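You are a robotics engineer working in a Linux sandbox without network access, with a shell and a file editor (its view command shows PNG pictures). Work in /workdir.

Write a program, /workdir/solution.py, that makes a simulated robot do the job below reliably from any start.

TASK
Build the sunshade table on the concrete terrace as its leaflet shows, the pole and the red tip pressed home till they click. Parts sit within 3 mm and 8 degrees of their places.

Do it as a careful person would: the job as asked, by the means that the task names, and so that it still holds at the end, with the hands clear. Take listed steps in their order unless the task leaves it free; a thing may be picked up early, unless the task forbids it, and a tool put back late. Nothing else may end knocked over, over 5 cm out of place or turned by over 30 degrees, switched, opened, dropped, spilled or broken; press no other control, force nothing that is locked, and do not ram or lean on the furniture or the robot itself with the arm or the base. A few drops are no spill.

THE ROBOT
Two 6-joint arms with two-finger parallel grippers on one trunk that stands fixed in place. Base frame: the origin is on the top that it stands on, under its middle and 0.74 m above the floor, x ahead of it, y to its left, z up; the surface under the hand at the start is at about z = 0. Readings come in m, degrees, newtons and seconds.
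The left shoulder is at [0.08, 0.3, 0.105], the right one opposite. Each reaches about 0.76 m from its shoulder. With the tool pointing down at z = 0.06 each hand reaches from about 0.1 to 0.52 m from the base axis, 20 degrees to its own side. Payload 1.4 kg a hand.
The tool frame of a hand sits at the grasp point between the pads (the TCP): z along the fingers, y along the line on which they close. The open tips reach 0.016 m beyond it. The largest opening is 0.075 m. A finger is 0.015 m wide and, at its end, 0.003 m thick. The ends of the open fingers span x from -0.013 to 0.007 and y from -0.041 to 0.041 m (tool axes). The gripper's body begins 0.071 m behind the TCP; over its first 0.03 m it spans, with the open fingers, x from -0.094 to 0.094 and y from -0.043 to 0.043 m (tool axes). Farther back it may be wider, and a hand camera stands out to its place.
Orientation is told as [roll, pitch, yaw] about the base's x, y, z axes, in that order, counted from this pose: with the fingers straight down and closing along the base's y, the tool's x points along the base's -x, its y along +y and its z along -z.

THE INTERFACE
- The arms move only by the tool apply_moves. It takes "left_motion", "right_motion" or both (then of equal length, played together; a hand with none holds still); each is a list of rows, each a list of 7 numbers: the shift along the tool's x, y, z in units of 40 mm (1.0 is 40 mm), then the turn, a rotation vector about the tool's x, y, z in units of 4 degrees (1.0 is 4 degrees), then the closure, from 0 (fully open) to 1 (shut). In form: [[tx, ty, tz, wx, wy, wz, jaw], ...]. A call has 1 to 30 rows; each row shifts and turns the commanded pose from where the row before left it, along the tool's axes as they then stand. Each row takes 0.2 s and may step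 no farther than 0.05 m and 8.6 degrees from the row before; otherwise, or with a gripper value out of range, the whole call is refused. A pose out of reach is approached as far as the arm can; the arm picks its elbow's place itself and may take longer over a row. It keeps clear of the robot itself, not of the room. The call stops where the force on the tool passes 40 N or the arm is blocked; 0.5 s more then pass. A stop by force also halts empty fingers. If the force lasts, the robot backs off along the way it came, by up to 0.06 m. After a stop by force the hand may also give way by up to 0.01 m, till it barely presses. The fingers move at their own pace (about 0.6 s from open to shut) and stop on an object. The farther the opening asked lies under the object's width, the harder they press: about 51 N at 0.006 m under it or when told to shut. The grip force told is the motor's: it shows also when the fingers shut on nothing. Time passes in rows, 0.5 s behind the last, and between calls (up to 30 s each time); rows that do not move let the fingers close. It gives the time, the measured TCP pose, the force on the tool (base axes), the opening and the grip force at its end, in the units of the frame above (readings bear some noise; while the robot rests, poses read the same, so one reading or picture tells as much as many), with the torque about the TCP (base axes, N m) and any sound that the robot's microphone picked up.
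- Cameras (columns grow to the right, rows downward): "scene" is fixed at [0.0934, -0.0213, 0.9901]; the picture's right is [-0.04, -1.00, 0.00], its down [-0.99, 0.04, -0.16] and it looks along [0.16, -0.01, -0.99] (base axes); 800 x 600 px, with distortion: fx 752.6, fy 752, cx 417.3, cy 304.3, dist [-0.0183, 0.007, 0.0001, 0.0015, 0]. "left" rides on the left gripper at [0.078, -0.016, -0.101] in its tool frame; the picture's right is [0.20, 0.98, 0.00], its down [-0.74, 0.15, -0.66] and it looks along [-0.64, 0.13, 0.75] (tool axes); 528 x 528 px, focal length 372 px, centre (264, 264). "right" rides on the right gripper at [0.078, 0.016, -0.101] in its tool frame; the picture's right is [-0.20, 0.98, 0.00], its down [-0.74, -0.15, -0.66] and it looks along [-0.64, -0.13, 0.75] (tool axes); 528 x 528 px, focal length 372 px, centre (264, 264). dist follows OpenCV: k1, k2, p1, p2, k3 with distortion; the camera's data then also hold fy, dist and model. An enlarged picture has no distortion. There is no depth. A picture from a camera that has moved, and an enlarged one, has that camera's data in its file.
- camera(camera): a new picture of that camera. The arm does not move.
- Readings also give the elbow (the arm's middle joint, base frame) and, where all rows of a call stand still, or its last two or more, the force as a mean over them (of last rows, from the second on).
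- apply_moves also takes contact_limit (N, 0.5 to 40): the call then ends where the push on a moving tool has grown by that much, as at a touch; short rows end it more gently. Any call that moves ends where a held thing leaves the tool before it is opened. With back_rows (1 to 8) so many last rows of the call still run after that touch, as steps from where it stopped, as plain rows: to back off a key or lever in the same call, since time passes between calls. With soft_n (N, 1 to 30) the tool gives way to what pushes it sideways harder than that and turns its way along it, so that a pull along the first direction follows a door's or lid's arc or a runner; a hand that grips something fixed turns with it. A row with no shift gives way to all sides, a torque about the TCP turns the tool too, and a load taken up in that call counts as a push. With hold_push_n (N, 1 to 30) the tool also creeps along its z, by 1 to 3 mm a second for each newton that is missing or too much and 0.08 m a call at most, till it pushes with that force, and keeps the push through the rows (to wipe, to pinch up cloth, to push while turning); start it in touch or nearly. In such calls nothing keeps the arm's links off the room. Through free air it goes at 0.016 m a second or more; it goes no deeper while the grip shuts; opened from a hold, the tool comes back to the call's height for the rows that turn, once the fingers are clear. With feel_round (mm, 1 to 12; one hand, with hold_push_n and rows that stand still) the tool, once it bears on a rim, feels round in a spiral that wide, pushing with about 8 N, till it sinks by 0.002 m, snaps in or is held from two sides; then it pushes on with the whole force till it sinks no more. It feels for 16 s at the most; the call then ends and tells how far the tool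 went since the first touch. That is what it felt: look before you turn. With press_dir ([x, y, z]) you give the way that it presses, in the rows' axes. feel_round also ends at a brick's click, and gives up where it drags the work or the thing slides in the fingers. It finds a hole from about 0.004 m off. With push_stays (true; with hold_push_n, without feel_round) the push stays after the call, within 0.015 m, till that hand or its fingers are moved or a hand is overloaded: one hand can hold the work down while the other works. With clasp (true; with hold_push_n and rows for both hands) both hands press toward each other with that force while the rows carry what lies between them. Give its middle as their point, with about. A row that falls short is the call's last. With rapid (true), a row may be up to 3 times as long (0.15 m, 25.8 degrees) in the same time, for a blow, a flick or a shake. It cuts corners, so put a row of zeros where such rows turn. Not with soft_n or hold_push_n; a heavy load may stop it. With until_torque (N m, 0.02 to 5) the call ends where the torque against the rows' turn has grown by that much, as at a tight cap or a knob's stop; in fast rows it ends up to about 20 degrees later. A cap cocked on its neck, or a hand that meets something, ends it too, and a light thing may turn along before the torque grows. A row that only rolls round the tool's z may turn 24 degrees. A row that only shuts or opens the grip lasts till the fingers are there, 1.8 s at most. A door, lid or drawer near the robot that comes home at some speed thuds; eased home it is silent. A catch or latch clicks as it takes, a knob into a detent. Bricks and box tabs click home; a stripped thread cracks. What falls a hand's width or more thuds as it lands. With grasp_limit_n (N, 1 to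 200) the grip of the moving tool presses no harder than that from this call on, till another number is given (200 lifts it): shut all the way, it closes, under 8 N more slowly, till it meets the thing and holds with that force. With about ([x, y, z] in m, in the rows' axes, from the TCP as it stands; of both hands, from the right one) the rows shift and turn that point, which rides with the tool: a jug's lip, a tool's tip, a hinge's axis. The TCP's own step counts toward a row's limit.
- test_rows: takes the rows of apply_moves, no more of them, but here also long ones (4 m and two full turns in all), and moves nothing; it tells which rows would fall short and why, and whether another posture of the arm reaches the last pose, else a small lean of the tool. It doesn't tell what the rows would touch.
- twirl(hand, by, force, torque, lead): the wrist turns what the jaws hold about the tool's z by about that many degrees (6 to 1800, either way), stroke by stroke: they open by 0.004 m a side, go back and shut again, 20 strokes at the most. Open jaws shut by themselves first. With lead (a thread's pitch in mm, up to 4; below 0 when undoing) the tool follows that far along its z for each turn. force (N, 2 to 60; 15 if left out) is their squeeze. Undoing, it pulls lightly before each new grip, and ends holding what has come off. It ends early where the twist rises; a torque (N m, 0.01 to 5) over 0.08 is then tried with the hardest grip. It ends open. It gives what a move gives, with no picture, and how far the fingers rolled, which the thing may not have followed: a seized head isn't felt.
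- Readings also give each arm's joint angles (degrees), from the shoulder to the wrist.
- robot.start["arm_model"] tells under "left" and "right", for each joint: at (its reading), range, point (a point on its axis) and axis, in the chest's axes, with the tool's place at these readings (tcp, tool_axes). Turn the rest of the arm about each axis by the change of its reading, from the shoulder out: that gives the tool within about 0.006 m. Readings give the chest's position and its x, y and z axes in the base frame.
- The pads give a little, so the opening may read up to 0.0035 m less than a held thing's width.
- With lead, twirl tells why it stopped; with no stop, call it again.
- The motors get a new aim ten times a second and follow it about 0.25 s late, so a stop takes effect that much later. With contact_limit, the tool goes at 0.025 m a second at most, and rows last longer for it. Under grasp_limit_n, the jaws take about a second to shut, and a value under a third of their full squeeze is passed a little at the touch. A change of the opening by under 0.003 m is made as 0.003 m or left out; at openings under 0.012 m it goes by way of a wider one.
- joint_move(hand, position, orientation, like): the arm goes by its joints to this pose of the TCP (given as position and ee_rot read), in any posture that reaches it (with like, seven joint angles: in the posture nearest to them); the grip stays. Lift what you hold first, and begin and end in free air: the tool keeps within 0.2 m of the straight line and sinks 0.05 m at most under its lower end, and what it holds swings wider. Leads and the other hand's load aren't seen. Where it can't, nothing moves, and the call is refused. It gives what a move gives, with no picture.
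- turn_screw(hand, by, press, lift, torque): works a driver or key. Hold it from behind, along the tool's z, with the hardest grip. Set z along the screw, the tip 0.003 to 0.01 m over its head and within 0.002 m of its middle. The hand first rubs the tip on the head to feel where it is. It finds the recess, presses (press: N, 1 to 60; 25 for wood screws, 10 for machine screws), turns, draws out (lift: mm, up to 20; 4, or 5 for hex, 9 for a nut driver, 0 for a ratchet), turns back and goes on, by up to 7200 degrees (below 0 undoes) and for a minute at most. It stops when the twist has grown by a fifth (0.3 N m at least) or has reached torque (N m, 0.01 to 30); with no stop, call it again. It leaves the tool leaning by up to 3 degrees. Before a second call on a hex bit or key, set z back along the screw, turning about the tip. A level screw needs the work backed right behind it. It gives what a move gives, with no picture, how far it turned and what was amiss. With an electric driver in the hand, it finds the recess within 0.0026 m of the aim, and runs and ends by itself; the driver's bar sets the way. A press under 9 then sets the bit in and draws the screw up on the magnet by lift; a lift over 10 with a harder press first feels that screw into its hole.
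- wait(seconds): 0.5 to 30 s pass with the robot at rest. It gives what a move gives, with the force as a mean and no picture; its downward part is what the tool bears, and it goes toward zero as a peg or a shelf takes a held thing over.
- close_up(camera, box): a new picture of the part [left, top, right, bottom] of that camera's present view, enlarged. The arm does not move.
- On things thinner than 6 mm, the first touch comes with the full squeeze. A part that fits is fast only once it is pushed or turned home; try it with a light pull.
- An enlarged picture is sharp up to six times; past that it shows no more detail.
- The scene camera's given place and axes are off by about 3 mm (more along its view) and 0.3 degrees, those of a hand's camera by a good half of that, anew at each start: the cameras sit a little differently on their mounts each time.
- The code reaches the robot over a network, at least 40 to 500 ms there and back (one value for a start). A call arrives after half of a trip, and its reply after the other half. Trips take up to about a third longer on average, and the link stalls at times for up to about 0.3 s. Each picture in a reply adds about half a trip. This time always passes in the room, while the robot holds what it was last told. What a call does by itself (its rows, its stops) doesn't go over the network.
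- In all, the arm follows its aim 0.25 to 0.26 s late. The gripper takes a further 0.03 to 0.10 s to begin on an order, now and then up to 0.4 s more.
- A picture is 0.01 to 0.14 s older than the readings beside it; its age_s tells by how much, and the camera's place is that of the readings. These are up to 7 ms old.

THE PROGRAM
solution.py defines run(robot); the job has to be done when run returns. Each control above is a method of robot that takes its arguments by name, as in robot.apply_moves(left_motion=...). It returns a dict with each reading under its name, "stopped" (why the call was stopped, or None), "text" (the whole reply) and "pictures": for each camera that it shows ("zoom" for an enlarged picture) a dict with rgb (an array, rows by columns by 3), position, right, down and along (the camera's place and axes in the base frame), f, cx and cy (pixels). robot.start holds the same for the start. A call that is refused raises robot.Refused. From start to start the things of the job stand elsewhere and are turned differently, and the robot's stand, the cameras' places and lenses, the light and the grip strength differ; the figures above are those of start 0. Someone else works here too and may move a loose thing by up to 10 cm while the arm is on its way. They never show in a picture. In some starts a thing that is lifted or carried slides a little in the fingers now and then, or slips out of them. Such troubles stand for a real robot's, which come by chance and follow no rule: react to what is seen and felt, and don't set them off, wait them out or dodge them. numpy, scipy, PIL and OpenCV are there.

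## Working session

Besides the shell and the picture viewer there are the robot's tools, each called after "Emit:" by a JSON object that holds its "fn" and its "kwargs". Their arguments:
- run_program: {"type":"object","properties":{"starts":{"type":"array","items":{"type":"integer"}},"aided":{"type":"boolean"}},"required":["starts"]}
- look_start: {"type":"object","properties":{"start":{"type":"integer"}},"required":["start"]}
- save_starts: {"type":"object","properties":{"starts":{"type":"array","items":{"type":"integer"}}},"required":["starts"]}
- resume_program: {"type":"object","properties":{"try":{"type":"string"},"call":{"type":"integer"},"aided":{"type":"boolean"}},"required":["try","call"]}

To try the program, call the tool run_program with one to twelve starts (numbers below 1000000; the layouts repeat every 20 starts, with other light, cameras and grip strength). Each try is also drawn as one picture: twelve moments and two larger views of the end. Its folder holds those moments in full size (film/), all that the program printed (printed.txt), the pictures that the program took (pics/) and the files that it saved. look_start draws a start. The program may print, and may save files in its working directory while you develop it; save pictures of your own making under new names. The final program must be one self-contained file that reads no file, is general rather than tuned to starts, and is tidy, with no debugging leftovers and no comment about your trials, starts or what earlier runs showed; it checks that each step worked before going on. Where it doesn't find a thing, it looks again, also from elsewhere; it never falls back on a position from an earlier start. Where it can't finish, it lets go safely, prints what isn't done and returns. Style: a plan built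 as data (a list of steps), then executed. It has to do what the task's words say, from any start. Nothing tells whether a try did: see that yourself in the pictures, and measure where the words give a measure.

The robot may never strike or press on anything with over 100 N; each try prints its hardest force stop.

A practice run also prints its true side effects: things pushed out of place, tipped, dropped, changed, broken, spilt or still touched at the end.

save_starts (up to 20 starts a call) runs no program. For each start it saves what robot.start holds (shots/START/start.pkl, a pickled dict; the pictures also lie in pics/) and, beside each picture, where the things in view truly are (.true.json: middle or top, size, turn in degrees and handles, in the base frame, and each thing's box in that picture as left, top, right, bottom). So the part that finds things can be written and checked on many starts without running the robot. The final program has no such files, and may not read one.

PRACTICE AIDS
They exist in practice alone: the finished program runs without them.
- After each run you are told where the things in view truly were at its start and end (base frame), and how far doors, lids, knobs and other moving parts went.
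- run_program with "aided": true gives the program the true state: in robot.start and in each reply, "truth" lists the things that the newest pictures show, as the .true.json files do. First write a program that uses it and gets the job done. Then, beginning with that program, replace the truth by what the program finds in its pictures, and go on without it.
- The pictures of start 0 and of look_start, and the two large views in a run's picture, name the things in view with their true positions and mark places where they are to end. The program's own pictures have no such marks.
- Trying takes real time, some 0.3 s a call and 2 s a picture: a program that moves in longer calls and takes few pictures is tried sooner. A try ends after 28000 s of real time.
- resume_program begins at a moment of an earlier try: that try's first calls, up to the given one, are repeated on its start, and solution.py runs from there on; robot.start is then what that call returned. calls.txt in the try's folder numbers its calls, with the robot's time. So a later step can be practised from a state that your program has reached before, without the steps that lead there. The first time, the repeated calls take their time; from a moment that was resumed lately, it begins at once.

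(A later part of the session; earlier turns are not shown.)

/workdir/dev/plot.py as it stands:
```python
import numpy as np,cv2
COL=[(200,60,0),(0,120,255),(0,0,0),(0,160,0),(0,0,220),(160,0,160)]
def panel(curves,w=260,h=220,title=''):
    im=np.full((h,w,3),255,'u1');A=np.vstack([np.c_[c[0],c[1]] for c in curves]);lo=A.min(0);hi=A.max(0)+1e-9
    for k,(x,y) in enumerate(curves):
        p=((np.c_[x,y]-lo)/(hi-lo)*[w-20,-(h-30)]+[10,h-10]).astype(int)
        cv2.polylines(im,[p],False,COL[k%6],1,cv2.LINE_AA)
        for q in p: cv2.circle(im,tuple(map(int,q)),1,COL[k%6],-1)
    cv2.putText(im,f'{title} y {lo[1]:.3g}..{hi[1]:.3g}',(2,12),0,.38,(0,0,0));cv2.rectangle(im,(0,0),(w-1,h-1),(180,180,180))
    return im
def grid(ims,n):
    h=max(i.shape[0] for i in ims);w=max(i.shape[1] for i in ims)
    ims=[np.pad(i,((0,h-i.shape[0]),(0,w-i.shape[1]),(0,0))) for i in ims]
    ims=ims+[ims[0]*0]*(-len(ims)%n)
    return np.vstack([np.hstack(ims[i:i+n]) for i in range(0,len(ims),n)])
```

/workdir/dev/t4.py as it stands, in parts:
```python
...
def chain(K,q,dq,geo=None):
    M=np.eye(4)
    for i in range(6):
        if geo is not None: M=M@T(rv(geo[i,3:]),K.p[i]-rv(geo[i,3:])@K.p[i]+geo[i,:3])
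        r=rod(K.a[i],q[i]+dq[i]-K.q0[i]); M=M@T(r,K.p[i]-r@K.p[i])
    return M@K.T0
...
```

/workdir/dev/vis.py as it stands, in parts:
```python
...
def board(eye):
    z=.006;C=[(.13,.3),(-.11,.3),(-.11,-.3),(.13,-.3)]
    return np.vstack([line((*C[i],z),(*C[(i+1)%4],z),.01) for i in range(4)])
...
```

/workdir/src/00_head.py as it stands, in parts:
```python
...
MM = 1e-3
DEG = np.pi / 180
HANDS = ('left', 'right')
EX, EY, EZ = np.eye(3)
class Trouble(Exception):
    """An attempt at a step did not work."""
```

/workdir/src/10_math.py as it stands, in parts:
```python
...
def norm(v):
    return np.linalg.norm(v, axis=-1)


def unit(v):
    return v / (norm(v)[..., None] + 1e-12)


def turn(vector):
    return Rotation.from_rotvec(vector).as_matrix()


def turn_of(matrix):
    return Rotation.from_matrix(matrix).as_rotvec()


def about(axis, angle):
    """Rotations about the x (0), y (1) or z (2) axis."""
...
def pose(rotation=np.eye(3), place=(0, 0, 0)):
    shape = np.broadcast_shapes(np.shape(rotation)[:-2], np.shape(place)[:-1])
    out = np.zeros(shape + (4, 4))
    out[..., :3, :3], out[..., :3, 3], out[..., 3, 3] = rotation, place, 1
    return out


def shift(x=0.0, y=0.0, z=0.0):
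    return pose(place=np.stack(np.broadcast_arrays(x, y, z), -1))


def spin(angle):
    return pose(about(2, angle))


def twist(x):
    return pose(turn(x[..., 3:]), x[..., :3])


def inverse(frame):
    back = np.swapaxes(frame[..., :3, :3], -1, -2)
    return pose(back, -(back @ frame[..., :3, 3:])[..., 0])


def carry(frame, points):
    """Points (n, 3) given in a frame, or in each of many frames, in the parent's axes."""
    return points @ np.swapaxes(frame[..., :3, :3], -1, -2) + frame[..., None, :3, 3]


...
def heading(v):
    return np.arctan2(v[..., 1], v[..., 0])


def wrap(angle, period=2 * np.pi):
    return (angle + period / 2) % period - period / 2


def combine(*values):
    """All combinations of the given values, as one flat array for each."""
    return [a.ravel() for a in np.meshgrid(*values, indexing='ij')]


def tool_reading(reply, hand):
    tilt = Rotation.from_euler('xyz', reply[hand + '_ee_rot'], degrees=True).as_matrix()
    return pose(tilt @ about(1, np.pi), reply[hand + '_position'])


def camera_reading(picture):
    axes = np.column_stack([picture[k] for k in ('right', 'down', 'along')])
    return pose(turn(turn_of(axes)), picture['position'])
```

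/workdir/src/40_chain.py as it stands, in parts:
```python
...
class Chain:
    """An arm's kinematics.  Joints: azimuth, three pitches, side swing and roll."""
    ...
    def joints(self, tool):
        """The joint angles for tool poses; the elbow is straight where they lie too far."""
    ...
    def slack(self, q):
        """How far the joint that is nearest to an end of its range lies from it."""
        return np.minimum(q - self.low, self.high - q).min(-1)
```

View /workdir/view/a.png

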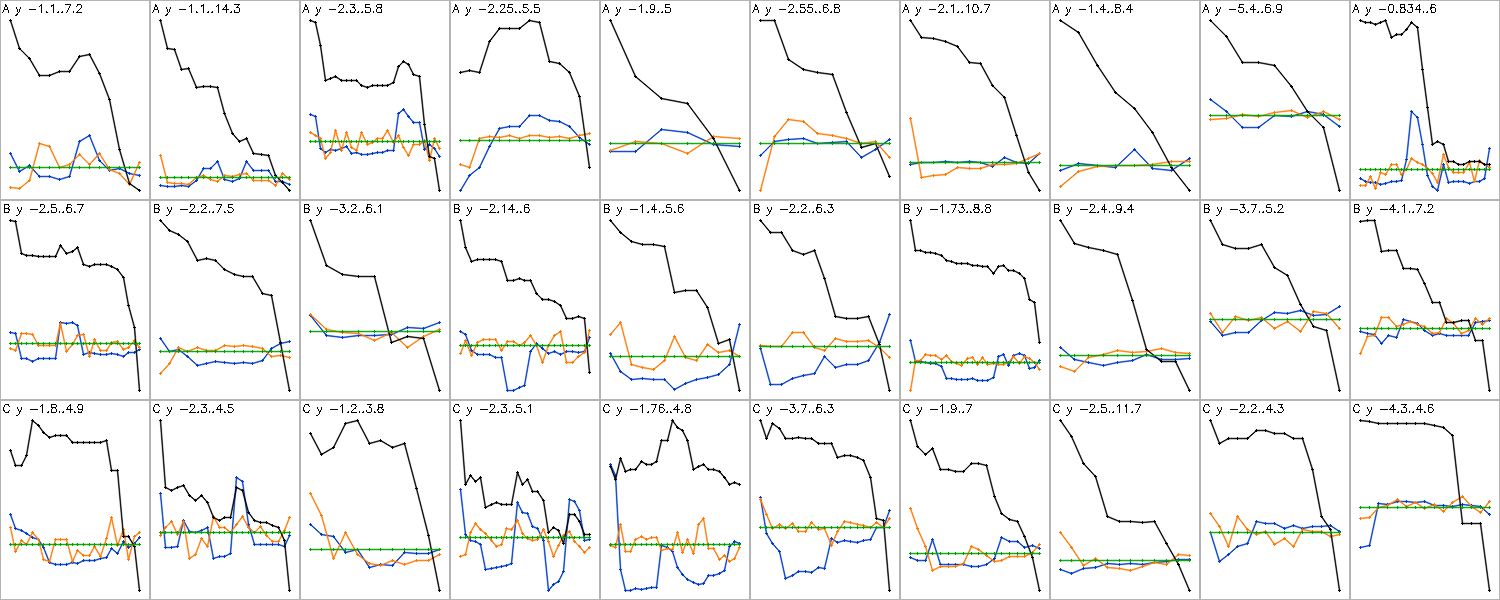

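```bash
cd /workdir; cat > src/20_shapes.py <<'E'

# ---------------------------------------------------------------- shapes
# An edge is a row: point, direction, and 1 for a thin dark line or 0 for a step in colour.

def segment(a, b, spacing, thin=0):
    a, b = np.asarray(a, float), np.asarray(b, float)
    n = max(2, int(norm(b - a) / spacing))
    along = (np.arange(n)[:, None] + 0.5) / n
    return np.c_[a + along * (b - a), np.tile(unit(b - a), (n, 1)), np.full(n, thin)]


def loop(corners, spacing, thin=0):
    return np.vstack([segment(a, b, spacing, thin) for a, b in zip(corners, np.roll(corners, -1, 0))])


def circle(radius, z, y=0.0, spacing=2.5 * MM):
    n = int(np.clip(2 * np.pi * radius / spacing, 8, 48))
    c, s = np.cos(np.arange(n) * 2 * np.pi / n), np.sin(np.arange(n) * 2 * np.pi / n)
    return np.c_[radius * c, y + radius * s, np.full(n, z), -s, c, np.zeros((n, 2))]


class Box:
    """A block between two corners (mm); its upper rim and any marks show as edges."""

    colours = ()

    def __init__(self, low, high, spacing=4, marks=()):
        self.low, self.high = np.array(low) * MM, np.array(high) * MM
        (x0, y0, _), (x1, y1, z) = self.low, self.high
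        rim = loop([(x0, y0, z), (x1, y0, z), (x1, y1, z), (x0, y1, z)], spacing * MM)
        self.fixed_edges = np.vstack([rim, *marks])

    def distance(self, points):
        out = np.maximum(self.low - points, points - self.high)
        return norm(np.maximum(out, 0)) + np.minimum(out.max(-1), 0)

    def inside(self, points, depth):
        return np.maximum(self.low - points, points - self.high).max(-1) < -depth

    def edges(self, eye):
        return self.fixed_edges


class Lathe:
    """A round thing on its z axis; profile and rings are (radius, height) in mm, from its foot up.

    colours are (name, from, to) bands of height.  With star, the lowest rim is that polygon.
    """

    def __init__(self, profile, rings=(), colours=(), star=None):
        self.profile = np.array(profile) * MM
        self.radius, self.height = self.profile.max(0)
        self.low = np.array([-self.radius, -self.radius, 0])
        self.high = np.array([self.radius, self.radius, self.height])
        self.border = np.vstack([(0, 0), self.profile, (0, self.height)])
        self.sides = list(zip(self.profile[:-1], self.profile[1:]))
        rims = [circle(*ring) for ring in np.array([*profile, *rings]) * MM]
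        if star is not None:
            rims[0] = loop(np.array(star) * MM, 3 * MM)
            self.sides = self.sides[1:]
        self.fixed_edges = np.vstack(rims)
        spacing = max(3 * MM, self.radius / 6)
        nodes = np.vstack([segment((*a, 0), (*b, 0), spacing)[:, :2]
                           for a, b in zip(self.border[:-1], self.border[1:])])
        self.skin = np.vstack([circle(r, z, spacing=spacing)[:, :3] for r, z in nodes])
        self.colours = [(name, self.skin[(self.skin[:, 2] >= a * MM) & (self.skin[:, 2] <= b * MM)])
                        for name, a, b in colours]

    def width(self, z):
        return 2 * np.interp(z, self.profile[:, 1], self.profile[:, 0], left=-1, right=-1)

    def distance(self, points):
        r, z = np.hypot(points[..., 0], points[..., 1]), points[..., 2]
        nearest = np.inf
        for (r0, z0), (dr, dz) in zip(self.border, np.diff(self.border, axis=0)):
            t = np.clip(((r - r0) * dr + (z - z0) * dz) / (dr * dr + dz * dz), 0, 1)
            nearest = np.minimum(nearest, np.hypot(r - r0 - t * dr, z - z0 - t * dz))
        return np.where(2 * r < self.width(z), -nearest, nearest)

    def inside(self, points, depth):
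        return self.distance(points) < -depth

    def edges(self, eye):
        out = [self.fixed_edges]
        for (r0, z0), (r1, z1) in self.sides:
            if z1 - z0 < 2 * MM:
                continue
            ratio = (r0 + (r1 - r0) * (eye[2] - z0) / (z1 - z0)) / (norm(eye[:2]) + 1e-9)
            for sign in (-1, 1) if abs(ratio) < 1 else ():
                way = about(2, heading(eye) + sign * np.arccos(ratio))[:, 0]
                out.append(segment(r0 * way + z0 * EZ, r1 * way + z1 * EZ, 2 * MM))
        return np.vstack(out)


class Thing:
    """A shape at a pose in the base frame."""

    def __init__(self, name, shape, frame=None):
        self.name, self.shape, self.pose = name, shape, frame

    @property
    def middle(self):
        return carry(self.pose, (self.shape.low + self.shape.high)[None] / 2)[0]

    def gap(self, centres, radii, limit=40 * MM):
        """The least clearance, up to a limit, of each set of balls from this thing."""
        local = carry(inverse(self.pose), centres)
        gaps = np.maximum(self.shape.low - local, local - self.shape.high).max(-1) - radii
        near = gaps < limit
        gaps[near] = self.shape.distance(local[near]) - np.broadcast_to(radii, near.shape)[near]
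        return np.minimum(gaps.min(-1), limit)

    def hides(self, eye, points):
        local = carry(inverse(self.pose), np.vstack([eye, points]))
        rays = local[1:] - local[0] + 1e-12
        ends = (np.array([self.shape.low, self.shape.high])[:, None] - local[0]) / rays
        first, last = np.maximum(ends.min(0).max(1), 0), np.minimum(ends.max(0).min(1), 1)
        hit = first < last
        along = first[hit, None] + (last - first)[hit, None] * np.linspace(0.02, 0.98, 20)
        hit[hit] = self.shape.inside(local[0] + along[..., None] * rays[hit, None], 0.15 * MM).any(1)
        return hit


class Balls:
    """Balls (rows of centre and radius) that stand for an arm."""

    def __init__(self, balls):
        self.centres, self.radii = balls[:, :3], balls[:, 3]

    def hides(self, eye, points):
        to, rays = self.centres - eye, points - eye
        along = np.clip(rays @ to.T / (rays ** 2).sum(1)[:, None], 0, 1)
        miss = norm(along[..., None] * rays[:, None] - to)
        return (miss < self.radii)[:, norm(to) > self.radii + 8 * MM].any(1)

E
cat > src/25_kit.py <<'E'

# ---------------------------------------------------------------- the kit
# The terrace and what stands about it are given in the frame of the site: on the table
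# under the terrace's middle, x toward the leaflet, y along the work board.

DECK = 24 * MM
WELL = 48 * MM
POINTS = 9


def terrace_marks():
    lines = [segment((x, -67 * MM, DECK), (x, 67 * MM, DECK), 4 * MM, 1) for x in np.arange(-40, 41, 20) * MM]
    lines += [segment((-52 * MM, y, DECK), (52 * MM, y, DECK), 4 * MM, 1) for y in np.arange(-50, 51, 20) * MM]
    lines, rims = np.vstack(lines), []
    for y, radius in (-WELL, 13.7 * MM), (0, 5.8 * MM), (WELL, 13.7 * MM):
        lines = lines[np.hypot(lines[:, 0], lines[:, 1] - y) > radius + 3 * MM]
        rims.append(circle(radius, DECK, y))
    return rims + [lines]


def canopy(radius, notch, shoulder, height, colour):
    angles = np.arange(2 * POINTS) * np.pi / POINTS
    radii = np.tile([radius, notch], POINTS)
    star = np.c_[radii * np.cos(angles), radii * np.sin(angles), 0 * angles]
    return Lathe([(radius, 0), (8, shoulder), (8, height)], [(4.4, height)], [(colour, 1, height)], star)


TERRACE = Box((-55, -70, 6), (55, 70, 24), marks=terrace_marks())
BOARD = Box((-110, -300, 0), (130, 300, 6), 10)
STAND = Box((35, 222, 6), (75, 262, 24))
PEG = Lathe([(3.5, 0), (3.5, 10)])
TABLE = Box((-2000, -2000, -50), (2000, 2000, 0), 1000)
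WALL = Box((370, -2000, 0), (500, 2000, 2000), 1000)
POOLSIDE = Box((-90, -800, 0), (200, -480, 95), 1000)
LEAFLET = Box((0, -210, -3), (297, 210, 0), 8)
LEAFLET_SLOPE = 63 * DEG
BOOM = Box((-300, -55, 0), (55, 55, 1000), 1000)

STOOL = Lathe([(12, 0), (12, 27.9), (14, 28), (14, 37)], colours=[('white', 0, 27), ('yellow', 28.5, 38)])
POLE = Lathe([(4, 0), (4, 145), (3, 147)], colours=[('wood', 0, 148)])
SHORT_SLEEVE = Lathe([(8, 0), (8, 30)], [(4.4, 30)], [('blue', 0, 31)])
LONG_SLEEVE = Lathe([(8, 0), (8, 50)], [(4.4, 50)], [('pink', 0, 51)])
TABLE_TOP = Lathe([(28, 0), (28, 8)], [(4.4, 8)], [('wood', 0, 9)])
LARGE_CANOPY = canopy(64, 58, 30, 42, 'lavender')
SMALL_CANOPY = canopy(34, 31, 16, 28, 'pink')
TIP = Lathe([(7, 0), (7, 14), (3.5, 21)], colours=[('red', 0, 22)])

E
cat > src/30_vision.py <<'E'

# ---------------------------------------------------------------- pictures

class View:
    """A picture with its camera's pose in the base frame; white is the camera's colour cast."""

    def __init__(self, picture, frame, white=np.ones(3)):
        self.rgb, self.pose, self.white = np.asarray(picture['rgb']), frame, white
        self.focal, self.centre = picture['f'], np.array([picture['cx'], picture['cy']]) - 0.5
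        if picture.get('dist') is not None:
            lens, ideal = (np.array([[self.focal, 0, self.centre[0]], [0, fy, self.centre[1]], [0, 0, 1]])
                           for fy in (picture.get('fy', self.focal), self.focal))
            self.rgb = cv2.undistort(self.rgb, lens, np.array(picture['dist']), None, ideal)
        self.size = np.array(self.rgb.shape[1::-1])
        tone = cv2.GaussianBlur(np.log(self.rgb.astype('f4') + 40), (0, 0), 0.7)
        self.tone = 2 * tone - tone.mean(2, keepdims=True)
        self.maps = {}

    @property
    def eye(self):
        return self.pose[:3, 3]

    def pixels(self, points):
        local = (points - self.eye) @ self.pose[:3, :3]
        return local[..., :2] / np.maximum(local[..., 2:], MM) * self.focal + self.centre

    def on_level(self, pixel, z):
        """Where the ray through a pixel meets the level at height z."""
        ray = self.pose[:3, :3] @ np.r_[pixel - self.centre, self.focal]
        return self.eye + ray * (z - self.eye[2]) / min(ray[2], -1e-6)

    def shows(self, points, blockers):
        pixels = self.pixels(points)
        seen = ((pixels > 3) & (pixels < self.size - 4)).all(1)
        for blocker in blockers:
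            seen[seen] = ~blocker.hides(self.eye, points[seen])
        return seen

    def outline(self, thing, blockers):
        """The thing's edges in sight: points, their normals in the picture, and their kinds."""
        edges = thing.shape.edges(carry(inverse(thing.pose), self.eye[None])[0])
        points = carry(thing.pose, edges[:, :3])
        along = self.pixels(points + 0.1 * MM * edges[:, 3:6] @ thing.pose[:3, :3].T) - self.pixels(points)
        long_enough = norm(along) > 0.03 * MM * self.focal / norm(points - self.eye)
        seen = self.shows(points, blockers) & long_enough
        return points[seen], unit(along[seen])[:, ::-1] * [1, -1], edges[seen, 6]

    def coloured(self, thing, blockers):
        """The thing's surface points in sight, by colour."""
        bands = [(name, carry(thing.pose, points)) for name, points in thing.shape.colours]
        return [(name, points[self.shows(points, blockers)]) for name, points in bands]

    def likeness(self, colour):
        """For each pixel, from 0 to 1, how well it goes with a colour of the kit."""
        if colour not in self.maps:
            rgb = cv2.GaussianBlur(self.rgb, (0, 0), 0.8) / (255 * self.white)
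            hue, depth, light = cv2.split(cv2.cvtColor(rgb.astype('f4'), cv2.COLOR_RGB2HSV))
            middle, spread, least, most = COLOURS[colour]
            self.maps[colour] = np.clip(np.minimum.reduce([
                (spread - abs(wrap(hue - middle, 360))) / 6, (depth - least) / (0.3 * least + 0.02),
                (most - depth) / 0.08, (light - 0.2) / 0.08]) + 0.5, 0, 1)
        return self.maps[colour]

    def edginess(self, shrink):
        """For eight directions, how near each pixel of a shrunk picture lies to such an edge."""
        if shrink not in self.maps:
            small = cv2.resize(self.tone, None, fx=1 / shrink, fy=1 / shrink, interpolation=cv2.INTER_AREA)
            gx, gy = cv2.Sobel(small, -1, 1, 0) / 8, cv2.Sobel(small, -1, 0, 1) / 8
            xx, xy, yy = (gx * gx).sum(2), (gx * gy).sum(2), (gy * gy).sum(2)
            layers = []
            for angle in np.arange(8) * np.pi / 8:
                c, s = float(np.cos(angle)), float(np.sin(angle))
                across = np.clip(c * c * xx + 2 * c * s * xy + s * s * yy, 0, xx + yy)
                lead = np.maximum(np.sqrt(across) - 1.5 * np.sqrt(xx + yy - across), 0)
                layers.append(cv2.GaussianBlur(np.tanh(lead / 0.03), (0, 0), 1.0))
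            self.maps[shrink] = np.array(layers) - 0.5 * np.mean(layers, 0)
        return self.maps[shrink]

    def match(self, points, normals, thin, reach):
        """Looks across each expected edge: where the picture's edge is, and how clear it is."""
        pixels, offsets = self.pixels(points), np.arange(-reach - 2, reach + 2.01, 0.5)
        line = pixels[:, None] + offsets[:, None] * normals[:, None]
        aside = (normals[:, ::-1] * [-1, 1])[:, None]
        tone = sum(cv2.remap(self.tone, (line + k * aside).astype('f4'), None, cv2.INTER_LINEAR,
                             borderMode=cv2.BORDER_REPLICATE) for k in (-1.5, 0, 1.5)) / 3
        grey = tone.mean(2)
        before, after = grey[:, :-8] - grey[:, 4:-4], grey[:, 8:] - grey[:, 4:-4]
        groove = np.where(np.minimum(before, after) > 0, 3.5 * (before + after), 0)
        strength = np.where(thin[:, None] > 0, groove, norm(tone[:, 6:-2] - tone[:, 2:-6]))
        a, b, c, offsets = strength[:, :-2], strength[:, 1:-1], strength[:, 2:], offsets[5:-5]
        merit = np.where((b >= a) & (b > c) & (b > 0.04), np.tanh(b / 0.2), 0)
        best = np.arange(len(points)), (merit * np.exp(-1.4 * (offsets / reach) ** 2)).argmax(1)
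        between = np.clip((a - c)[best] / np.minimum((a - 2 * b + c)[best], -1e-6), -1, 1) / 4
        return pixels + (offsets[best[1]] + between)[:, None] * normals, merit[best]


def look_up(layers, pixels, *layer):
    """Values of a map at pixels; 0 outside it."""
    x, y = np.moveaxis(np.rint(pixels).astype(int), -1, 0)
    height, width = layers.shape[-2:]
    inside = (x >= 0) & (x < width) & (y >= 0) & (y < height)
    return layers[(*layer, y.clip(0, height - 1), x.clip(0, width - 1))] * inside


def lattice(step, spans, axes=np.eye(3)):
    """Shifts in steps, up to the spans either way along three axes (columns)."""
    ticks = [np.arange(-(span // step), span // step + 1) * step for span in spans]
    return np.transpose(combine(*ticks)) @ axes.T, step


def search(views, things, poses, shifts, blockers):
    """Tries things that share a frame at each pose with each shift; gives (score, pose), best first."""
    moves, step = shifts
    found = []
    for frame in poses:
        trial = [Thing(t.name, t.shape, frame) for t in things]
        sums, counts = np.zeros((2, len(moves))), np.full((2, 1), 12.0)
        for view in views:
            shrink = int(np.clip(step * view.focal / norm(trial[0].middle - view.eye) / 1.6, 1, 6))
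            for thing in trial:
                points, normals, thin = view.outline(thing, trial + blockers)
                keep = np.flatnonzero(thin == 0)
                keep = keep[::1 + len(keep) // 120]
                layer = np.rint(heading(normals[keep]) / (np.pi / 8)).astype(int) % 8
                pixels = (view.pixels(points[keep] + moves[:, None]) + 0.5) / shrink - 0.5
                sums[0] += look_up(view.edginess(shrink), pixels, layer).sum(1)
                counts[0] += len(keep)
                for colour, points in view.coloured(thing, trial + blockers):
                    points = points[::1 + len(points) // 40]
                    sums[1] += 0.5 * look_up(view.likeness(colour), view.pixels(points + moves[:, None])).sum(1)
                    counts[1] += len(points)
        score = (sums / counts).sum(0)
        found.append((score.max(), pose(place=moves[score.argmax()]) @ frame))
    return sorted(found, key=lambda entry: -entry[0])


Play = namedtuple('Play', 'items frame sigma')


def play(items, frame, shift_mm, turn_deg):
    """Lets views or things move together by about so much, along and round a frame's axes."""
    return Play(items, frame.copy(), np.r_[np.ones(3) * shift_mm * MM, np.ones(3) * turn_deg * DEG] + 1e-7)


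def fit(views, things, plays, blockers, reaches=(6, 4, 3, 2)):
    """Moves what has play till the things' edges lie on the pictures'; gives the moves' covariance."""
    starts = [[item.pose for item in p.items] for p in plays]
    stiffness = np.concatenate([p.sigma for p in plays]) ** -2
    x = np.zeros(len(stiffness))
    for reach in reaches:
        pairs = []
        for view in views:
            for thing in things:
                points, normals, thin = view.outline(thing, blockers)
                if len(points):
                    pairs.append((view, thing, carry(inverse(thing.pose), points), normals,
                                  *view.match(points, normals, thin, reach)))
        for _ in range(4):
            normal, pull = np.diag(stiffness), stiffness * x
            for view, thing, local, normals, seen, merit in pairs:
                points = carry(thing.pose, local)
                pixels, depth = view.pixels(points), (points - view.eye) @ view.pose[:3, 2]
                error = ((pixels - seen) * normals).sum(1)
                slope = np.c_[view.focal * normals, ((view.centre - pixels) * normals).sum(1)]
                slope = slope / depth[:, None] @ view.pose[:3, :3].T
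                rows = np.zeros((len(points), len(x)))
                for i, p in enumerate(plays):
                    sign = (thing in p.items) - (view in p.items)
                    if sign:
                        way = sign * slope @ p.frame[:3, :3]
                        rows[:, 6 * i:6 * i + 6] = np.c_[way, np.cross(carry(inverse(p.frame), points), way)]
                weight = merit / (1 + (error / (0.35 * reach)) ** 2) ** 2
                normal += rows.T @ (rows * weight[:, None])
                pull += rows.T @ (weight * error)
            x -= np.linalg.solve(normal, pull)
            moved = {}
            for p, first, move in zip(plays, starts, x.reshape(-1, 6)):
                for item, frame in zip(p.items, first):
                    moved[item] = item.pose = p.frame @ twist(move) @ inverse(p.frame) @ moved.get(item, frame)
    return np.linalg.inv(normal)


def support(views, thing, blockers, slack=0.5 * MM):
    """The shares of a thing's edges and colours that the pictures bear out, and its edges in sight."""
    edges, colours = [np.zeros(0)], [np.zeros(0)]
    for view in views:
        points, normals, thin = view.outline(thing, blockers)
        if len(points):
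            allowed = np.maximum(0.8, slack * view.focal / norm(points - view.eye))
            seen, merit = view.match(points, normals, thin, int(np.median(allowed)) + 2)
            edges.append(np.minimum(2 * merit, 1) * (norm(seen - view.pixels(points)) < allowed))
        colours += [look_up(view.likeness(name), view.pixels(spots)) for name, spots in view.coloured(thing, blockers)]
    edges, colours = np.concatenate(edges), np.concatenate(colours)
    return edges.sum() / max(len(edges), 1), colours.sum() / max(len(colours), 1), len(edges)

E
cat > dev/show.py <<'E'
import cv2,numpy as np
from plot import grid
def draw(v,things,blockers,k=1,crop=None,size=None,cols=((0,255,0),(255,0,255),(255,255,0),(0,0,255))):
    """overlay; crop=(centre point, half-size in m)"""
    o=np.zeros(2);w,h=v.size
    if crop is not None:
        c=v.pixels(crop[0]);r=crop[1]*v.focal/np.linalg.norm(crop[0]-v.eye);k=size/(2*r);o=c-r;w=h=size
    else: w,h=int(w*k),int(h*k);o=o-.5+.5/k
    im=cv2.warpAffine(v.rgb[...,::-1].copy(),np.array([[k,0,-o[0]*k],[0,k,-o[1]*k]]),(w,h),flags=cv2.INTER_CUBIC)
    for i,t in enumerate(things):
        p,_,_=v.outline(t,blockers)
        for u in (v.pixels(p)-o)*k: cv2.circle(im,tuple(int(x) for x in np.round(u*16)),10,cols[i%len(cols)],-1,cv2.LINE_AA,4)
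    return im
def label(im,s):
    cv2.putText(im,s,(3,13),0,.42,(0,0,0),3);cv2.putText(im,s,(3,13),0,.42,(255,255,255),1);return im
E
cat > dev/t10.py <<'E'
import sys,pickle,json,glob,time;sys.path.insert(0,'dev')
exec(''.join(open(f).read() for f in sorted(glob.glob('src/[0-4]*.py'))))
from show import *
np.set_printoptions(precision=1,suppress=True,linewidth=200)
def truth(s):
    return json.load(open(glob.glob(f'shots/{s}/pics/*scene*.true.json')[0]))['things']
if __name__=='__main__':
  ims=[];out={}
  for s in range(40):
    st=pickle.load(open(f'shots/{s}/start.pkl','rb'));p=st['pictures']['scene'];v=View(p,camera_reading(p));t0=time.time()
    ter,brd=Thing('t',TERRACE),Thing('b',BOARD)
    res=search([v],[ter,brd],shift(.3,0,0)@spin(np.arange(-60,61,3)*DEG),lattice(.006,(.15,.2,0)),[])
    ter.pose=brd.pose=search([v],[ter,brd],res[0][1]@spin(np.arange(-2,2.1,1)*DEG),lattice(.0015,(.008,.008,0)),[])[0][1]
    fit([v],[ter,brd],[play([ter,brd],ter.pose,(10,10,0),(0,0,3)),play([v],v.pose,4,.3)],[ter,brd])
    T=[t for t in truth(s) if t['name']=='concrete terrace']
    print(s,'%.2f %.2f'%(res[0][0],res[4][0]),ter.pose[:2,3]*1e3,'%.1f'%(heading(ter.pose[:,0])/DEG),T and (T[0]['centre'],T[0]['yaw']),np.round(support([v],ter,[ter,brd]),2)*100,np.round(support([v],brd,[ter,brd]),2)*100,'%.1fs'%(time.time()-t0))
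    out[s]=(v.pose,ter.pose)
  pickle.dump(out,open('dev/scene.pkl','wb'))
E
python3 dev/t10.py
```

```text
0 0.60 0.37 [325.6  19.8] -0.1 ([0.33, 0.02, 0.015], -90.0) [   88.     0. 49000.] [   96.     0. 16800.] 2.2s
1 0.57 0.36 [332.9 -33.2] 0.1 ([0.33, -0.03, 0.015], -90.0) [   90.     0. 49000.] [   96.     0. 16800.] 1.8s
2 0.51 0.38 [282.5 -24.9] -0.0 ([0.28, -0.03, 0.015], -90.0) [   89.     0. 49000.] [   80.     0. 16800.] 1.7s
3 0.54 0.38 [327.3  20. ] 0.1 ([0.33, 0.02, 0.015], -90.0) [   84.     0. 49000.] [   83.     0. 16800.] 1.7s
4 0.43 0.28 [334.2 -28.2] 0.2 ([0.33, -0.03, 0.015], -90.0) [   48.     0. 49000.] [   81.     0. 16800.] 1.7s
5 0.36 0.25 [334.3  17.4] -0.1 ([0.33, 0.02, 0.015], -90.0) [   31.     0. 49000.] [   81.     0. 16800.] 1.8s
6 0.56 0.37 [227.4  18.8] -0.0 ([0.23, 0.02, 0.015], -90.0) [   87.     0. 49000.] [   84.     0. 16800.] 1.7s
7 0.60 0.34 [234.3  18.7] 0.1 ([0.23, 0.02, 0.015], -90.0) [   92.     0. 49000.] [   92.     0. 16800.] 1.8s
8 0.54 0.38 [326.5  68.8] -0.0 ([0.33, 0.07, 0.015], -90.0) [   79.     0. 49000.] [   84.     0. 16800.] 1.8s
9 0.53 0.38 [330.4 -26. ] 0.0 ([0.33, -0.03, 0.015], -90.0) [   89.     0. 49000.] [   81.     0. 16800.] 1.9s
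10 0.55 0.34 [ 362.7 -108.2] 44.9 ([0.361, -0.106, 0.015], -45.0) [   86.     0. 49000.] [   81.     0. 16800.] 2.1s
11 0.57 0.39 [328.2  21.1] -0.0 ([0.33, 0.02, 0.015], -90.0) [   85.     0. 49000.] [   85.     0. 16800.] 1.8s
12 0.56 0.36 [332.4 -81.7] -0.2 ([0.33, -0.08, 0.015], -90.0) [   92.     0. 49000.] [   81.     0. 16800.] 1.9s
13 0.57 0.39 [329.8 -80.7] 0.2 ([0.33, -0.08, 0.015], -90.0) [   88.     0. 49000.] [   80.     0. 16800.] 2.5s
14 0.56 0.37 [329.3 -78. ] 0.0 ([0.33, -0.08, 0.015], -90.0) [   90.     0. 49000.] [   81.     0. 16800.] 2.4s
15 0.32 0.26 [323.6 -19.8] 0.4 ([0.33, -0.03, 0.015], -90.0) [   33.     0. 49000.] [   76.     0. 16800.] 2.2s
16 0.47 0.32 [331.6  21.1] 0.2 ([0.33, 0.02, 0.015], -90.0) [   50.     0. 49000.] [   83.     0. 16800.] 1.9s
17 0.51 0.37 [272.7 -33.1] 0.3 ([0.28, -0.03, 0.015], -90.0) [   84.     0. 49000.] [   86.     0. 16800.] 2.1s
18 0.57 0.36 [329.5 -83.2] -0.0 ([0.33, -0.08, 0.015], -90.0) [   89.     0. 49000.] [   78.     0. 16800.] 2.0s
19 0.52 0.34 [328.3 -82.3] -0.1 ([0.33, -0.08, 0.015], -90.0) [   87.     0. 49000.] [   83.     0. 16800.] 2.0s
20 0.41 0.28 [329.7  23.1] 0.2 ([0.33, 0.02, 0.015], -90.0) [   48.     0. 49000.] [   82.     0. 16800.] 2.1s
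21 0.62 0.38 [331.5 -34.5] -0.2 ([0.33, -0.03, 0.015], -90.0) [   89.     0. 49000.] [   96.     0. 16800.] 2.2s
22 0.56 0.37 [275.5 -29.7] 0.0 ([0.28, -0.03, 0.015], -90.0) [   85.     0. 49000.] [   81.     0. 16800.] 2.1s
23 0.55 0.38 [329.   15.7] 0.1 ([0.33, 0.02, 0.015], -90.0) [   90.     0. 49000.] [   76.     0. 16800.] 1.8s
24 0.57 0.36 [331.3 -28.8] -0.1 ([0.33, -0.03, 0.015], -90.0) [   92.     0. 49000.] [   91.     0. 16800.] 2.0s
25 0.58 0.39 [330.1  17.2] -0.4 ([0.33, 0.02, 0.015], -90.0) [   89.     0. 49000.] [   81.     0. 16800.] 2.0s
26 0.55 0.38 [237.6  17.6] -0.0 ([0.23, 0.02, 0.015], -90.0) [   91.     0. 49000.] [   72.     0. 16800.] 2.0s
27 0.47 0.38 [226.5  20.3] 0.0 ([0.23, 0.02, 0.015], -90.0) [   86.     0. 49000.] [   72.     0. 16800.] 1.9s
28 0.54 0.40 [331.5  66.7] -0.1 ([0.33, 0.07, 0.015], -90.0) [   86.     0. 49000.] [   80.     0. 16800.] 2.7s
29 0.61 0.37 [331.1 -33.8] -0.1 ([0.33, -0.03, 0.015], -90.0) [   93.     0. 49000.] [   95.     0. 16800.] 2.8s
30 0.55 0.40 [ 359.9 -106.8] 44.9 ([0.361, -0.106, 0.015], -45.0) [   89.     0. 49000.] [   87.     0. 16800.] 2.7s
31 0.26 0.20 [330.6  21.3] -0.1 ([0.33, 0.02, 0.015], -90.0) [   20.     0. 49000.] [   72.     0. 16800.] 2.0s
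32 0.60 0.37 [331.3 -78.8] -0.0 ([0.33, -0.08, 0.015], -90.0) [   92.     0. 49000.] [   89.     0. 16800.] 2.0s
33 0.56 0.36 [327.3 -82. ] -0.4 ([0.33, -0.08, 0.015], -90.0) [   91.     0. 49000.] [   81.     0. 16800.] 1.9s
34 0.58 0.40 [332.  -79.5] -0.2 ([0.33, -0.08, 0.015], -90.0) [   88.     0. 49000.] [   89.     0. 16800.] 2.0s
35 0.39 0.27 [329.3 -27.9] 0.2 ([0.33, -0.03, 0.015], -90.0) [   60.     0. 49000.] [   74.     0. 16800.] 2.3s
36 0.44 0.30 [328.4  14.7] -0.3 ([0.33, 0.02, 0.015], -90.0) [   43.     0. 49000.] [   83.     0. 16800.] 2.4s
37 0.48 0.31 [277.6 -36.2] -0.0 ([0.28, -0.03, 0.015], -90.0) [   66.     0. 49000.] [   84.     0. 16800.] 2.4s
38 0.55 0.38 [331.4 -86.6] -0.2 ([0.33, -0.08, 0.015], -90.0) [   88.     0. 49000.] [   85.     0. 16800.] 2.4s
39 0.46 0.31 [327.5 -84. ] -0.3 ([0.33, -0.08, 0.015], -90.0) [   74.     0. 49000.] [   80.     0. 16800.] 2.1s
```

```bash
cd /workdir; cat > src/42_arm.py <<'E'

def ball_row(a, b, radius, spacing):
    """Balls from a to b, all in mm."""
    n = int(np.ceil(norm(np.subtract(b, a)) / spacing)) + 1
    return np.c_[np.linspace(a, b, n), np.full(n, radius)] * MM


JAW = 75 * MM
FINGER = np.vstack([ball_row((back + r, r, z), (front - r, r, z), r, 1.5 * r + 3) for z, back, front, r in (
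    (14, -8, 7, 2), (9, -12, 7, 2.6), (2, -18, 7, 3.4), (-6, -25, 7.5, 4.2), (-16, -34, 8, 5.2),
    (-28, -47, 9, 7), (-41, -68, 9, 9.5), (-57, -96, 10, 13))])
PALM = np.vstack([ball_row((-81, y, -71), (-3, y, -71), 14, 20) for y in (-29, 0, 29)] + [
    ball_row((-45, 0, -105), (-45, 0, -180), 32, 25), ball_row((-72, 0, -100), (-72, 0, -100), 24, 1),
    ball_row((-10, 0, -125), (66, 0, -116), 10, 13)])
LINKS = (ball_row((0, 0, 0), (0, 0, 264), 42, 45),
         np.vstack([ball_row((-30, 0, 0), (-30, 0, 0), 50, 1), ball_row((-58, 0, 25), (0, 0, 252), 38, 40)]),
         np.vstack([ball_row((0, 0, 30), (0, 0, 30), 38, 1), ball_row((-35, 0, 74), (-62, 0, 74), 36, 30)]))
STIFFNESS = np.array([80, 80, 80, 10, 10, 10])
BACKLASH = 0.14 * DEG
# Expected size of an arm's errors: base pose, joint zeros, camera mount, backlash.
DOUBT = np.r_[np.array([15, 8, 8]) * MM, np.full(3, 1 * DEG), np.array([0.6, 0.5, 0.5, 4, 3, 3]) * DEG,
              np.full(3, 2 * MM), np.full(3, 0.2 * DEG), 0.4]


class Arm:
    """One arm: turns readings into true poses, and true poses into rows."""

    def __init__(self, robot, hand):
        self.robot, self.hand, self.chain = robot, hand, Chain(robot.start, hand)
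        self.aim = self.reading = tool_reading(robot.start, hand)
        self.bracket = inverse(self.reading) @ camera_reading(robot.start['pictures'][hand])
        self.q = self.chain.joints(self.reading)
        self.lag, self.closure, self.width = 0.0, 0.0, JAW
        self.held = self.in_hand = None
        self.white, self.sightings, self.drift = np.ones(3), [], np.eye(4)
        self.believe(np.zeros(len(DOUBT)))

    def believe(self, errors):
        self.errors, self.base = errors, twist(errors[:6])
        self.offsets, self.mount = errors[6:12], self.bracket @ twist(errors[12:18])

    def calibrate(self, camera, pivot, covariance):
        """Adds a camera pose measured round a pivot, and fits the arm's errors to all such."""
        noise = np.diag(np.r_[np.full(3, 0.4 * MM), np.full(3, 0.08 * DEG)] ** 2)
        weight = np.linalg.cholesky(np.linalg.inv(covariance + noise)).T
        self.sightings.append((self.q, self.lag, camera, pivot, weight))
        q, lag, camera, pivot, weight = map(np.array, zip(*self.sightings))

        def misfit(x):
            self.believe(x * DOUBT)
            off = inverse(pivot) @ self.tool_at(q, lag) @ self.mount @ inverse(camera) @ pivot
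            return np.r_[(weight @ np.c_[off[:, :3, 3], turn_of(off[:, :3, :3])][..., None]).ravel(), x]

        self.drift = np.eye(4)
        self.believe(DOUBT * least_squares(misfit, self.errors / DOUBT, loss='soft_l1', f_scale=2, max_nfev=12).x)

    def frames(self, q, lag=0.0):
        q = q + self.offsets + np.multiply.outer(lag * (1 + self.errors[18]), np.eye(6)[0])
        return [self.drift @ self.base @ frame for frame in self.chain.frames(q)]

    def tool_at(self, q, lag=0.0):
        return self.frames(q, lag)[-1]

    @property
    def tool(self):
        return self.tool_at(self.q, self.lag)

    def solve(self, tool):
        return self.chain.joints(inverse(self.drift @ self.base) @ tool) - self.offsets

    def balls(self, q, width, load=np.zeros((0, 3))):
        """Centres and radii of balls round the arm, and round a load's points in the tool's frame."""
        frames, finger = self.frames(q), FINGER + [0, width / 2, 0, 0]
        camera = np.r_[self.mount[:3, 3] - 13 * MM * self.mount[:3, 2], 20 * MM]
        hand = np.vstack([PALM, camera, finger, finger * [1, -1, 1, 1], np.c_[load, np.zeros(len(load))]])
        groups = [*zip(frames, LINKS), (frames[-1], hand)]
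        return (np.concatenate([carry(frame, balls[:, :3]) for frame, balls in groups], -2),
                np.concatenate([balls[:, 3] for _, balls in groups]))

    def load(self):
        return carry(self.in_hand, self.held.shape.skin) if self.held else np.zeros((0, 3))

    def body(self, q=None):
        centres, radii = self.balls(self.q if q is None else q, self.width)
        return Balls(np.vstack([np.c_[centres, radii], np.r_[self.chain.foot - 55 * MM * EZ, 55 * MM]]))

    def note(self, reading):
        q = self.chain.joints(reading)
        self.lag = np.clip(self.lag + self.q[0] - q[0], -BACKLASH, BACKLASH)
        self.reading, self.q = reading, q
        if self.held:
            self.held.pose = self.tool @ self.in_hand

    def hold(self, thing):
        self.held, self.in_hand = thing, inverse(self.tool) @ thing.pose

    def look(self, point=None, span=None):
        """A picture from the hand's camera, enlarged round a point if one is given."""
        picture = self.robot.start['pictures'][self.hand]
        picture = photograph(self.robot, self.hand, View(picture, self.tool @ self.mount), point, span)
        self.note(camera_reading(picture) @ inverse(self.bracket))
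        return View(picture, self.tool @ self.mount, self.white)

    def trust(self, view):
        """Takes a fitted view of its own camera as the truth about where the hand is just now."""
        self.drift = view.pose @ inverse(self.tool @ self.mount) @ self.drift

    def send(self, aims, **options):
        """Plays rows that lead the commanded pose through the aims, which are in the readings' terms."""
        for first in range(0, len(aims), 30):
            rows = []
            for aim in aims[first:first + 30]:
                step, self.aim = inverse(self.aim) @ aim, aim
                rows.append([*(step[:3, 3] / 0.04).tolist(), *(turn_of(step[:3, :3]) / (4 * DEG)).tolist(),
                             float(self.closure)])
            self.reply = self.robot.apply_moves(**{self.hand + '_motion': rows}, **options)
            self.width = self.reply[self.hand + '_grip_width']
            self.note(tool_reading(self.reply, self.hand))
            if self.reply['stopped']:
                self.aim = self.reading
                raise Trouble('the %s arm was stopped: %s' % (self.hand, self.reply['stopped']))

    def lead(self, aim, pace=20 * MM, **options):
        """Takes the commanded pose straight to an aim."""
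        move, swing = aim[:3, 3] - self.aim[:3, 3], turn_of(self.aim[:3, :3].T @ aim[:3, :3])
        n = 1 + int(max(norm(move) / pace, norm(swing) / (5 * DEG)))
        share = np.arange(1, n + 1)[:, None] / n
        self.send(pose(self.aim[:3, :3] @ turn(share * swing), self.aim[:3, 3] + share * move), **options)

    def go(self, tool, pace=20 * MM):
        self.lead(self.chain.tool(self.solve(tool)), pace)

    def nudge(self, move, pace=10 * MM):
        self.lead(pose(place=move) @ self.aim, pace)

    def miss(self, goal, point=np.zeros(3)):
        """How far a point of the tool's frame has yet to go to be where a goal pose has it."""
        return (carry(goal, point[None]) - carry(self.tool, point[None]))[0]

    def settle(self, goal, point=np.zeros(3), across=1 * MM, upright=2 * MM, tries=6):
        """Works off what the soft joints leave of a move; tells whether the point got there."""
        for _ in range(tries):
            miss = self.miss(goal, point)
            if norm(miss[:2]) < across and abs(miss[2]) < upright:
                return True
            self.nudge(np.clip(0.75 * miss, -6 * MM, 6 * MM))
        return False

    def follow(self, route):
        """Goes through free air by a list of joint angles."""
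        if norm(self.aim[:3, 3] - self.reading[:3, 3]) > 15 * MM:
            self.aim = self.reading
        qs = np.vstack([np.linspace(a, b, 2 + int(abs(b - a).max() / (0.3 * DEG)))[1:]
                        for a, b in zip(route, route[1:])])
        tools = self.chain.tool(qs)
        steps = inverse(tools[:-1]) @ tools[1:]
        effort = np.maximum(norm(steps[:, :3, 3]) / (28 * MM), norm(turn_of(steps[:, :3, :3])) / (5.5 * DEG))
        effort = np.r_[0, np.cumsum(effort)]
        inner = np.linspace(0, effort[-1], 3 + int(effort[-1]))[1:-1]
        marks = np.r_[inner[0] / 2, inner, (inner[-1] + effort[-1]) / 2]
        self.drift = np.eye(4)
        self.send(np.r_[tools[np.searchsorted(effort, marks)], tools[-1:]])
        if norm(self.aim[:3, 3] - self.reading[:3, 3]) > 20 * MM:
            self.aim = self.reading
            raise Trouble('the %s arm fell short of its goal' % self.hand)

    def open(self, width):
        self.held, self.closure = None, np.clip(1 - width / JAW, 0, 1)
        self.send([self.aim])

    def shut(self, force):
        self.closure = 1.0
        self.send([self.aim], grasp_limit_n=force)


def photograph(robot, camera, whole, point, span):
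    """A camera's picture; with a point, the part of its whole view that spans so much round it."""
    if point is not None:
        half = max(whole.size[0] / 12, 0.5 * span * whole.focal / norm(point - whole.eye))
        half = np.minimum(half * whole.size / whole.size[1], whole.size / 2)
        middle = np.clip(whole.pixels(point), half, whole.size - half)
        box = [int(v) for v in np.r_[middle - half, middle + half]]
        return robot.close_up(camera=camera, box=box)['pictures']['zoom']
    return robot.camera(camera=camera)['pictures'][camera]

E
cat > src/50_room.py <<'E'

# ---------------------------------------------------------------- planning

LEVER = np.array([0.4, 0.4, 0.35, 0.28, 0.2, 0.1])
SIGHT = unit(np.array([0, -0.38, 1]))


class Room:
    """What the arms have to keep clear of, and ways through it."""

    def __init__(self, arms):
        self.arms, self.fixed, self.parts = arms, [], []
        self.random = np.random.default_rng(0)

    def things(self):
        return self.fixed + [part for part in self.parts if part.pose is not None]

    def blockers(self):
        return self.things() + [arm.body() for arm in self.arms]

    def other(self, arm):
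        return self.arms[1 - self.arms.index(arm)]

    def gap(self, arm, q, width=None, load=None, skip=(), partner=None):
        """The arm's clearance at each of the joint angles q: from things, itself and the other arm.

        partner is a list of joint angles that the other arm may have; left out, it stays as it is.
        """
        centres, radii = arm.balls(q, arm.width if width is None else width, arm.load() if load is None else load)
        low, high = centres.min((0, 1)), centres.max((0, 1))
        reach = ((low + high)[None, None] / 2, norm(high - low) / 2 + 50 * MM)
        gaps = [thing.gap(centres, radii) for thing in self.things()
                if thing is not arm.held and thing not in skip and thing.gap(*reach)[0] < 40 * MM]
        coarse = np.flatnonzero((radii > 12 * MM) | (np.arange(len(radii)) % 6 == 0))
        centres, radii = centres[:, coarse], radii[coarse]
        other = self.other(arm)
        for angles in [other.q] if partner is None else partner:
            body = other.body(angles)
            keep = (body.radii > 12 * MM) | (np.arange(len(body.radii)) % 6 == 0)
            gaps.append(apart(centres, radii, body.centres[keep], body.radii[keep]) - 15 * MM)
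        upper, hand = len(LINKS[0]), sum(map(len, LINKS))
        gaps.append(apart(centres[:, hand:], radii[hand:], centres[:, :upper], radii[:upper]) - 15 * MM)
        gaps.append(apart(centres[:, hand:], radii[hand:], arm.chain.foot[None] - 50 * MM * EZ, 75 * MM))
        return np.min(gaps, 0)

    def route(self, arm, goal, margin):
        """A list of joint angles that leads the arm to the goal, by two trees that grow together."""
        ends = np.array([arm.q, goal])
        spare = self.gap(arm, ends) - 3 * MM

        def free(a, b):
            q = np.linspace(a, b, 2 + int(norm((b - a) * LEVER) / (10 * MM)))
            need = np.minimum(margin, (spare + 0.15 * norm((q[:, None] - ends) * LEVER)).min(1))
            return q, np.logical_and.accumulate(self.gap(arm, q) >= need)

        def grow(tree, target):
            near = min(tree, key=lambda way: norm((way[-1] - target) * LEVER))
            q, clear = free(near[-1], target)
            if clear.sum() > 2 or clear.all():
                tree.append(near + [target if clear.all() else q[clear][-2]])
            return clear.all()

        trees = [[ends[0]]], [[ends[1]]]
        low, high = arm.chain.low + 4 * DEG, arm.chain.high - 4 * DEG
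        joined = grow(trees[0], goal)
        for count in range(500):
            if joined:
                break
            spread = min(0.05 + 0.004 * count, 0.3) / LEVER
            target = ends[0] + self.random.random() * (goal - ends[0]) + self.random.normal(0, spread)
            grow(trees[count % 2], np.clip(target, low, high))
            joined = grow(trees[1 - count % 2], trees[count % 2][-1][-1])
        if not joined:
            raise Trouble('no free way for the %s arm' % arm.hand)
        way = trees[0][-1] + trees[1][-1][-2::-1]
        for _ in range(25 if len(way) > 2 else 0):
            i, j = np.sort(self.random.choice(len(way) - 1, 2, replace=False))
            a, b = (way[k] + self.random.random() * (way[k + 1] - way[k]) for k in (i, j))
            if free(a, b)[1].all():
                way = way[:i + 1] + [a, b] + way[j + 1:]
        return way

    def travel(self, arm, goal, margin=18 * MM):
        if abs(goal - arm.q).max() > 1.5 * DEG:
            arm.follow(self.route(arm, goal, margin))

    def outlooks(self, arm, point, distances, margin, partner=None, count=1500):
        """Free joint angles from which the hand's camera sees a point past the fingers, and its poses."""
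        uniform = lambda low, high: self.random.uniform(low, high, count)
        axes = (about(2, heading(point - arm.chain.foot) + uniform(-45, 45) * DEG) @ about(1, uniform(105, 200) * DEG)
                @ about(0, uniform(-45, 45) * DEG) @ about(2, uniform(-80, 80) * DEG) @ arm.mount[:3, :3])
        cameras = pose(axes, point - uniform(*distances)[:, None] * (axes @ SIGHT))
        q = arm.solve(cameras @ inverse(arm.mount))
        keep = np.flatnonzero((arm.chain.slack(q) > 7 * DEG) & (cameras[:, 2, 3] > point[2] + 10 * MM))[:300]
        if len(keep):
            keep = keep[self.gap(arm, q[keep], partner=partner) > margin]
        return q[keep], cameras[keep]


def apart(centres, radii, others, other_radii):
    """The least clearance of each set of balls from other balls."""
    squares = ((centres ** 2).sum(-1)[..., None] + (others ** 2).sum(-1)[..., None, :]
               - 2 * centres @ np.swapaxes(others, -1, -2))
    return (np.sqrt(np.maximum(squares, 0)) - radii[:, None] - other_radii).min((-2, -1))

E
sed -i 's/^DECK = 24 \* MM/COLOURS = {  # hue and its spread in degrees, least and most saturation\n    "yellow": (45, 9, 0.62, 2), "white": (0, 400, -1, 0.25), "wood": (35, 12, 0.35, 0.75),\n    "blue": (205, 25, 0.35, 2), "pink": (338, 16, 0.28, 0.8), "lavender": (300, 70, 0.03, 0.25), "red": (2, 12, 0.6, 2)}\nDECK = 24 * MM/' src/25_kit.py
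cat > dev/t11.py <<'E'
exec(open('dev/t10.py').read().split("if __name__")[0].replace('[0-4]','[0-5]'))
class R: pass
S=pickle.load(open('dev/scene.pkl','rb'));ims=[]
for s in (0,2,6,20):
    st=pickle.load(open(f'shots/{s}/start.pkl','rb'));p=st['pictures']['scene'];v=View(p,S[s][0]);r=R();r.start=st
    T=[t for t in truth(s) if 'leaflet' in t['name']][0]
    L=Thing('l',LEAFLET,shift(*T['centre'][:2],0)@spin((T['yaw']+90)*DEG)@shift(-.0965)@pose(about(1,-LEAFLET_SLOPE)))
    im=draw(v,[L],[],1)
    for h in HANDS:
        b=Arm(r,h).body()
        for c,q in zip(b.centres,b.radii): cv2.circle(im,tuple(int(x) for x in v.pixels(c)),int(q*v.focal/norm(c-v.eye)),(255,0,255),1)
    ims.append(im)
cv2.imwrite('view/a.png',grid(ims,2));print(len(b.radii))
E
python3 dev/t11.py
```

```text
113
```

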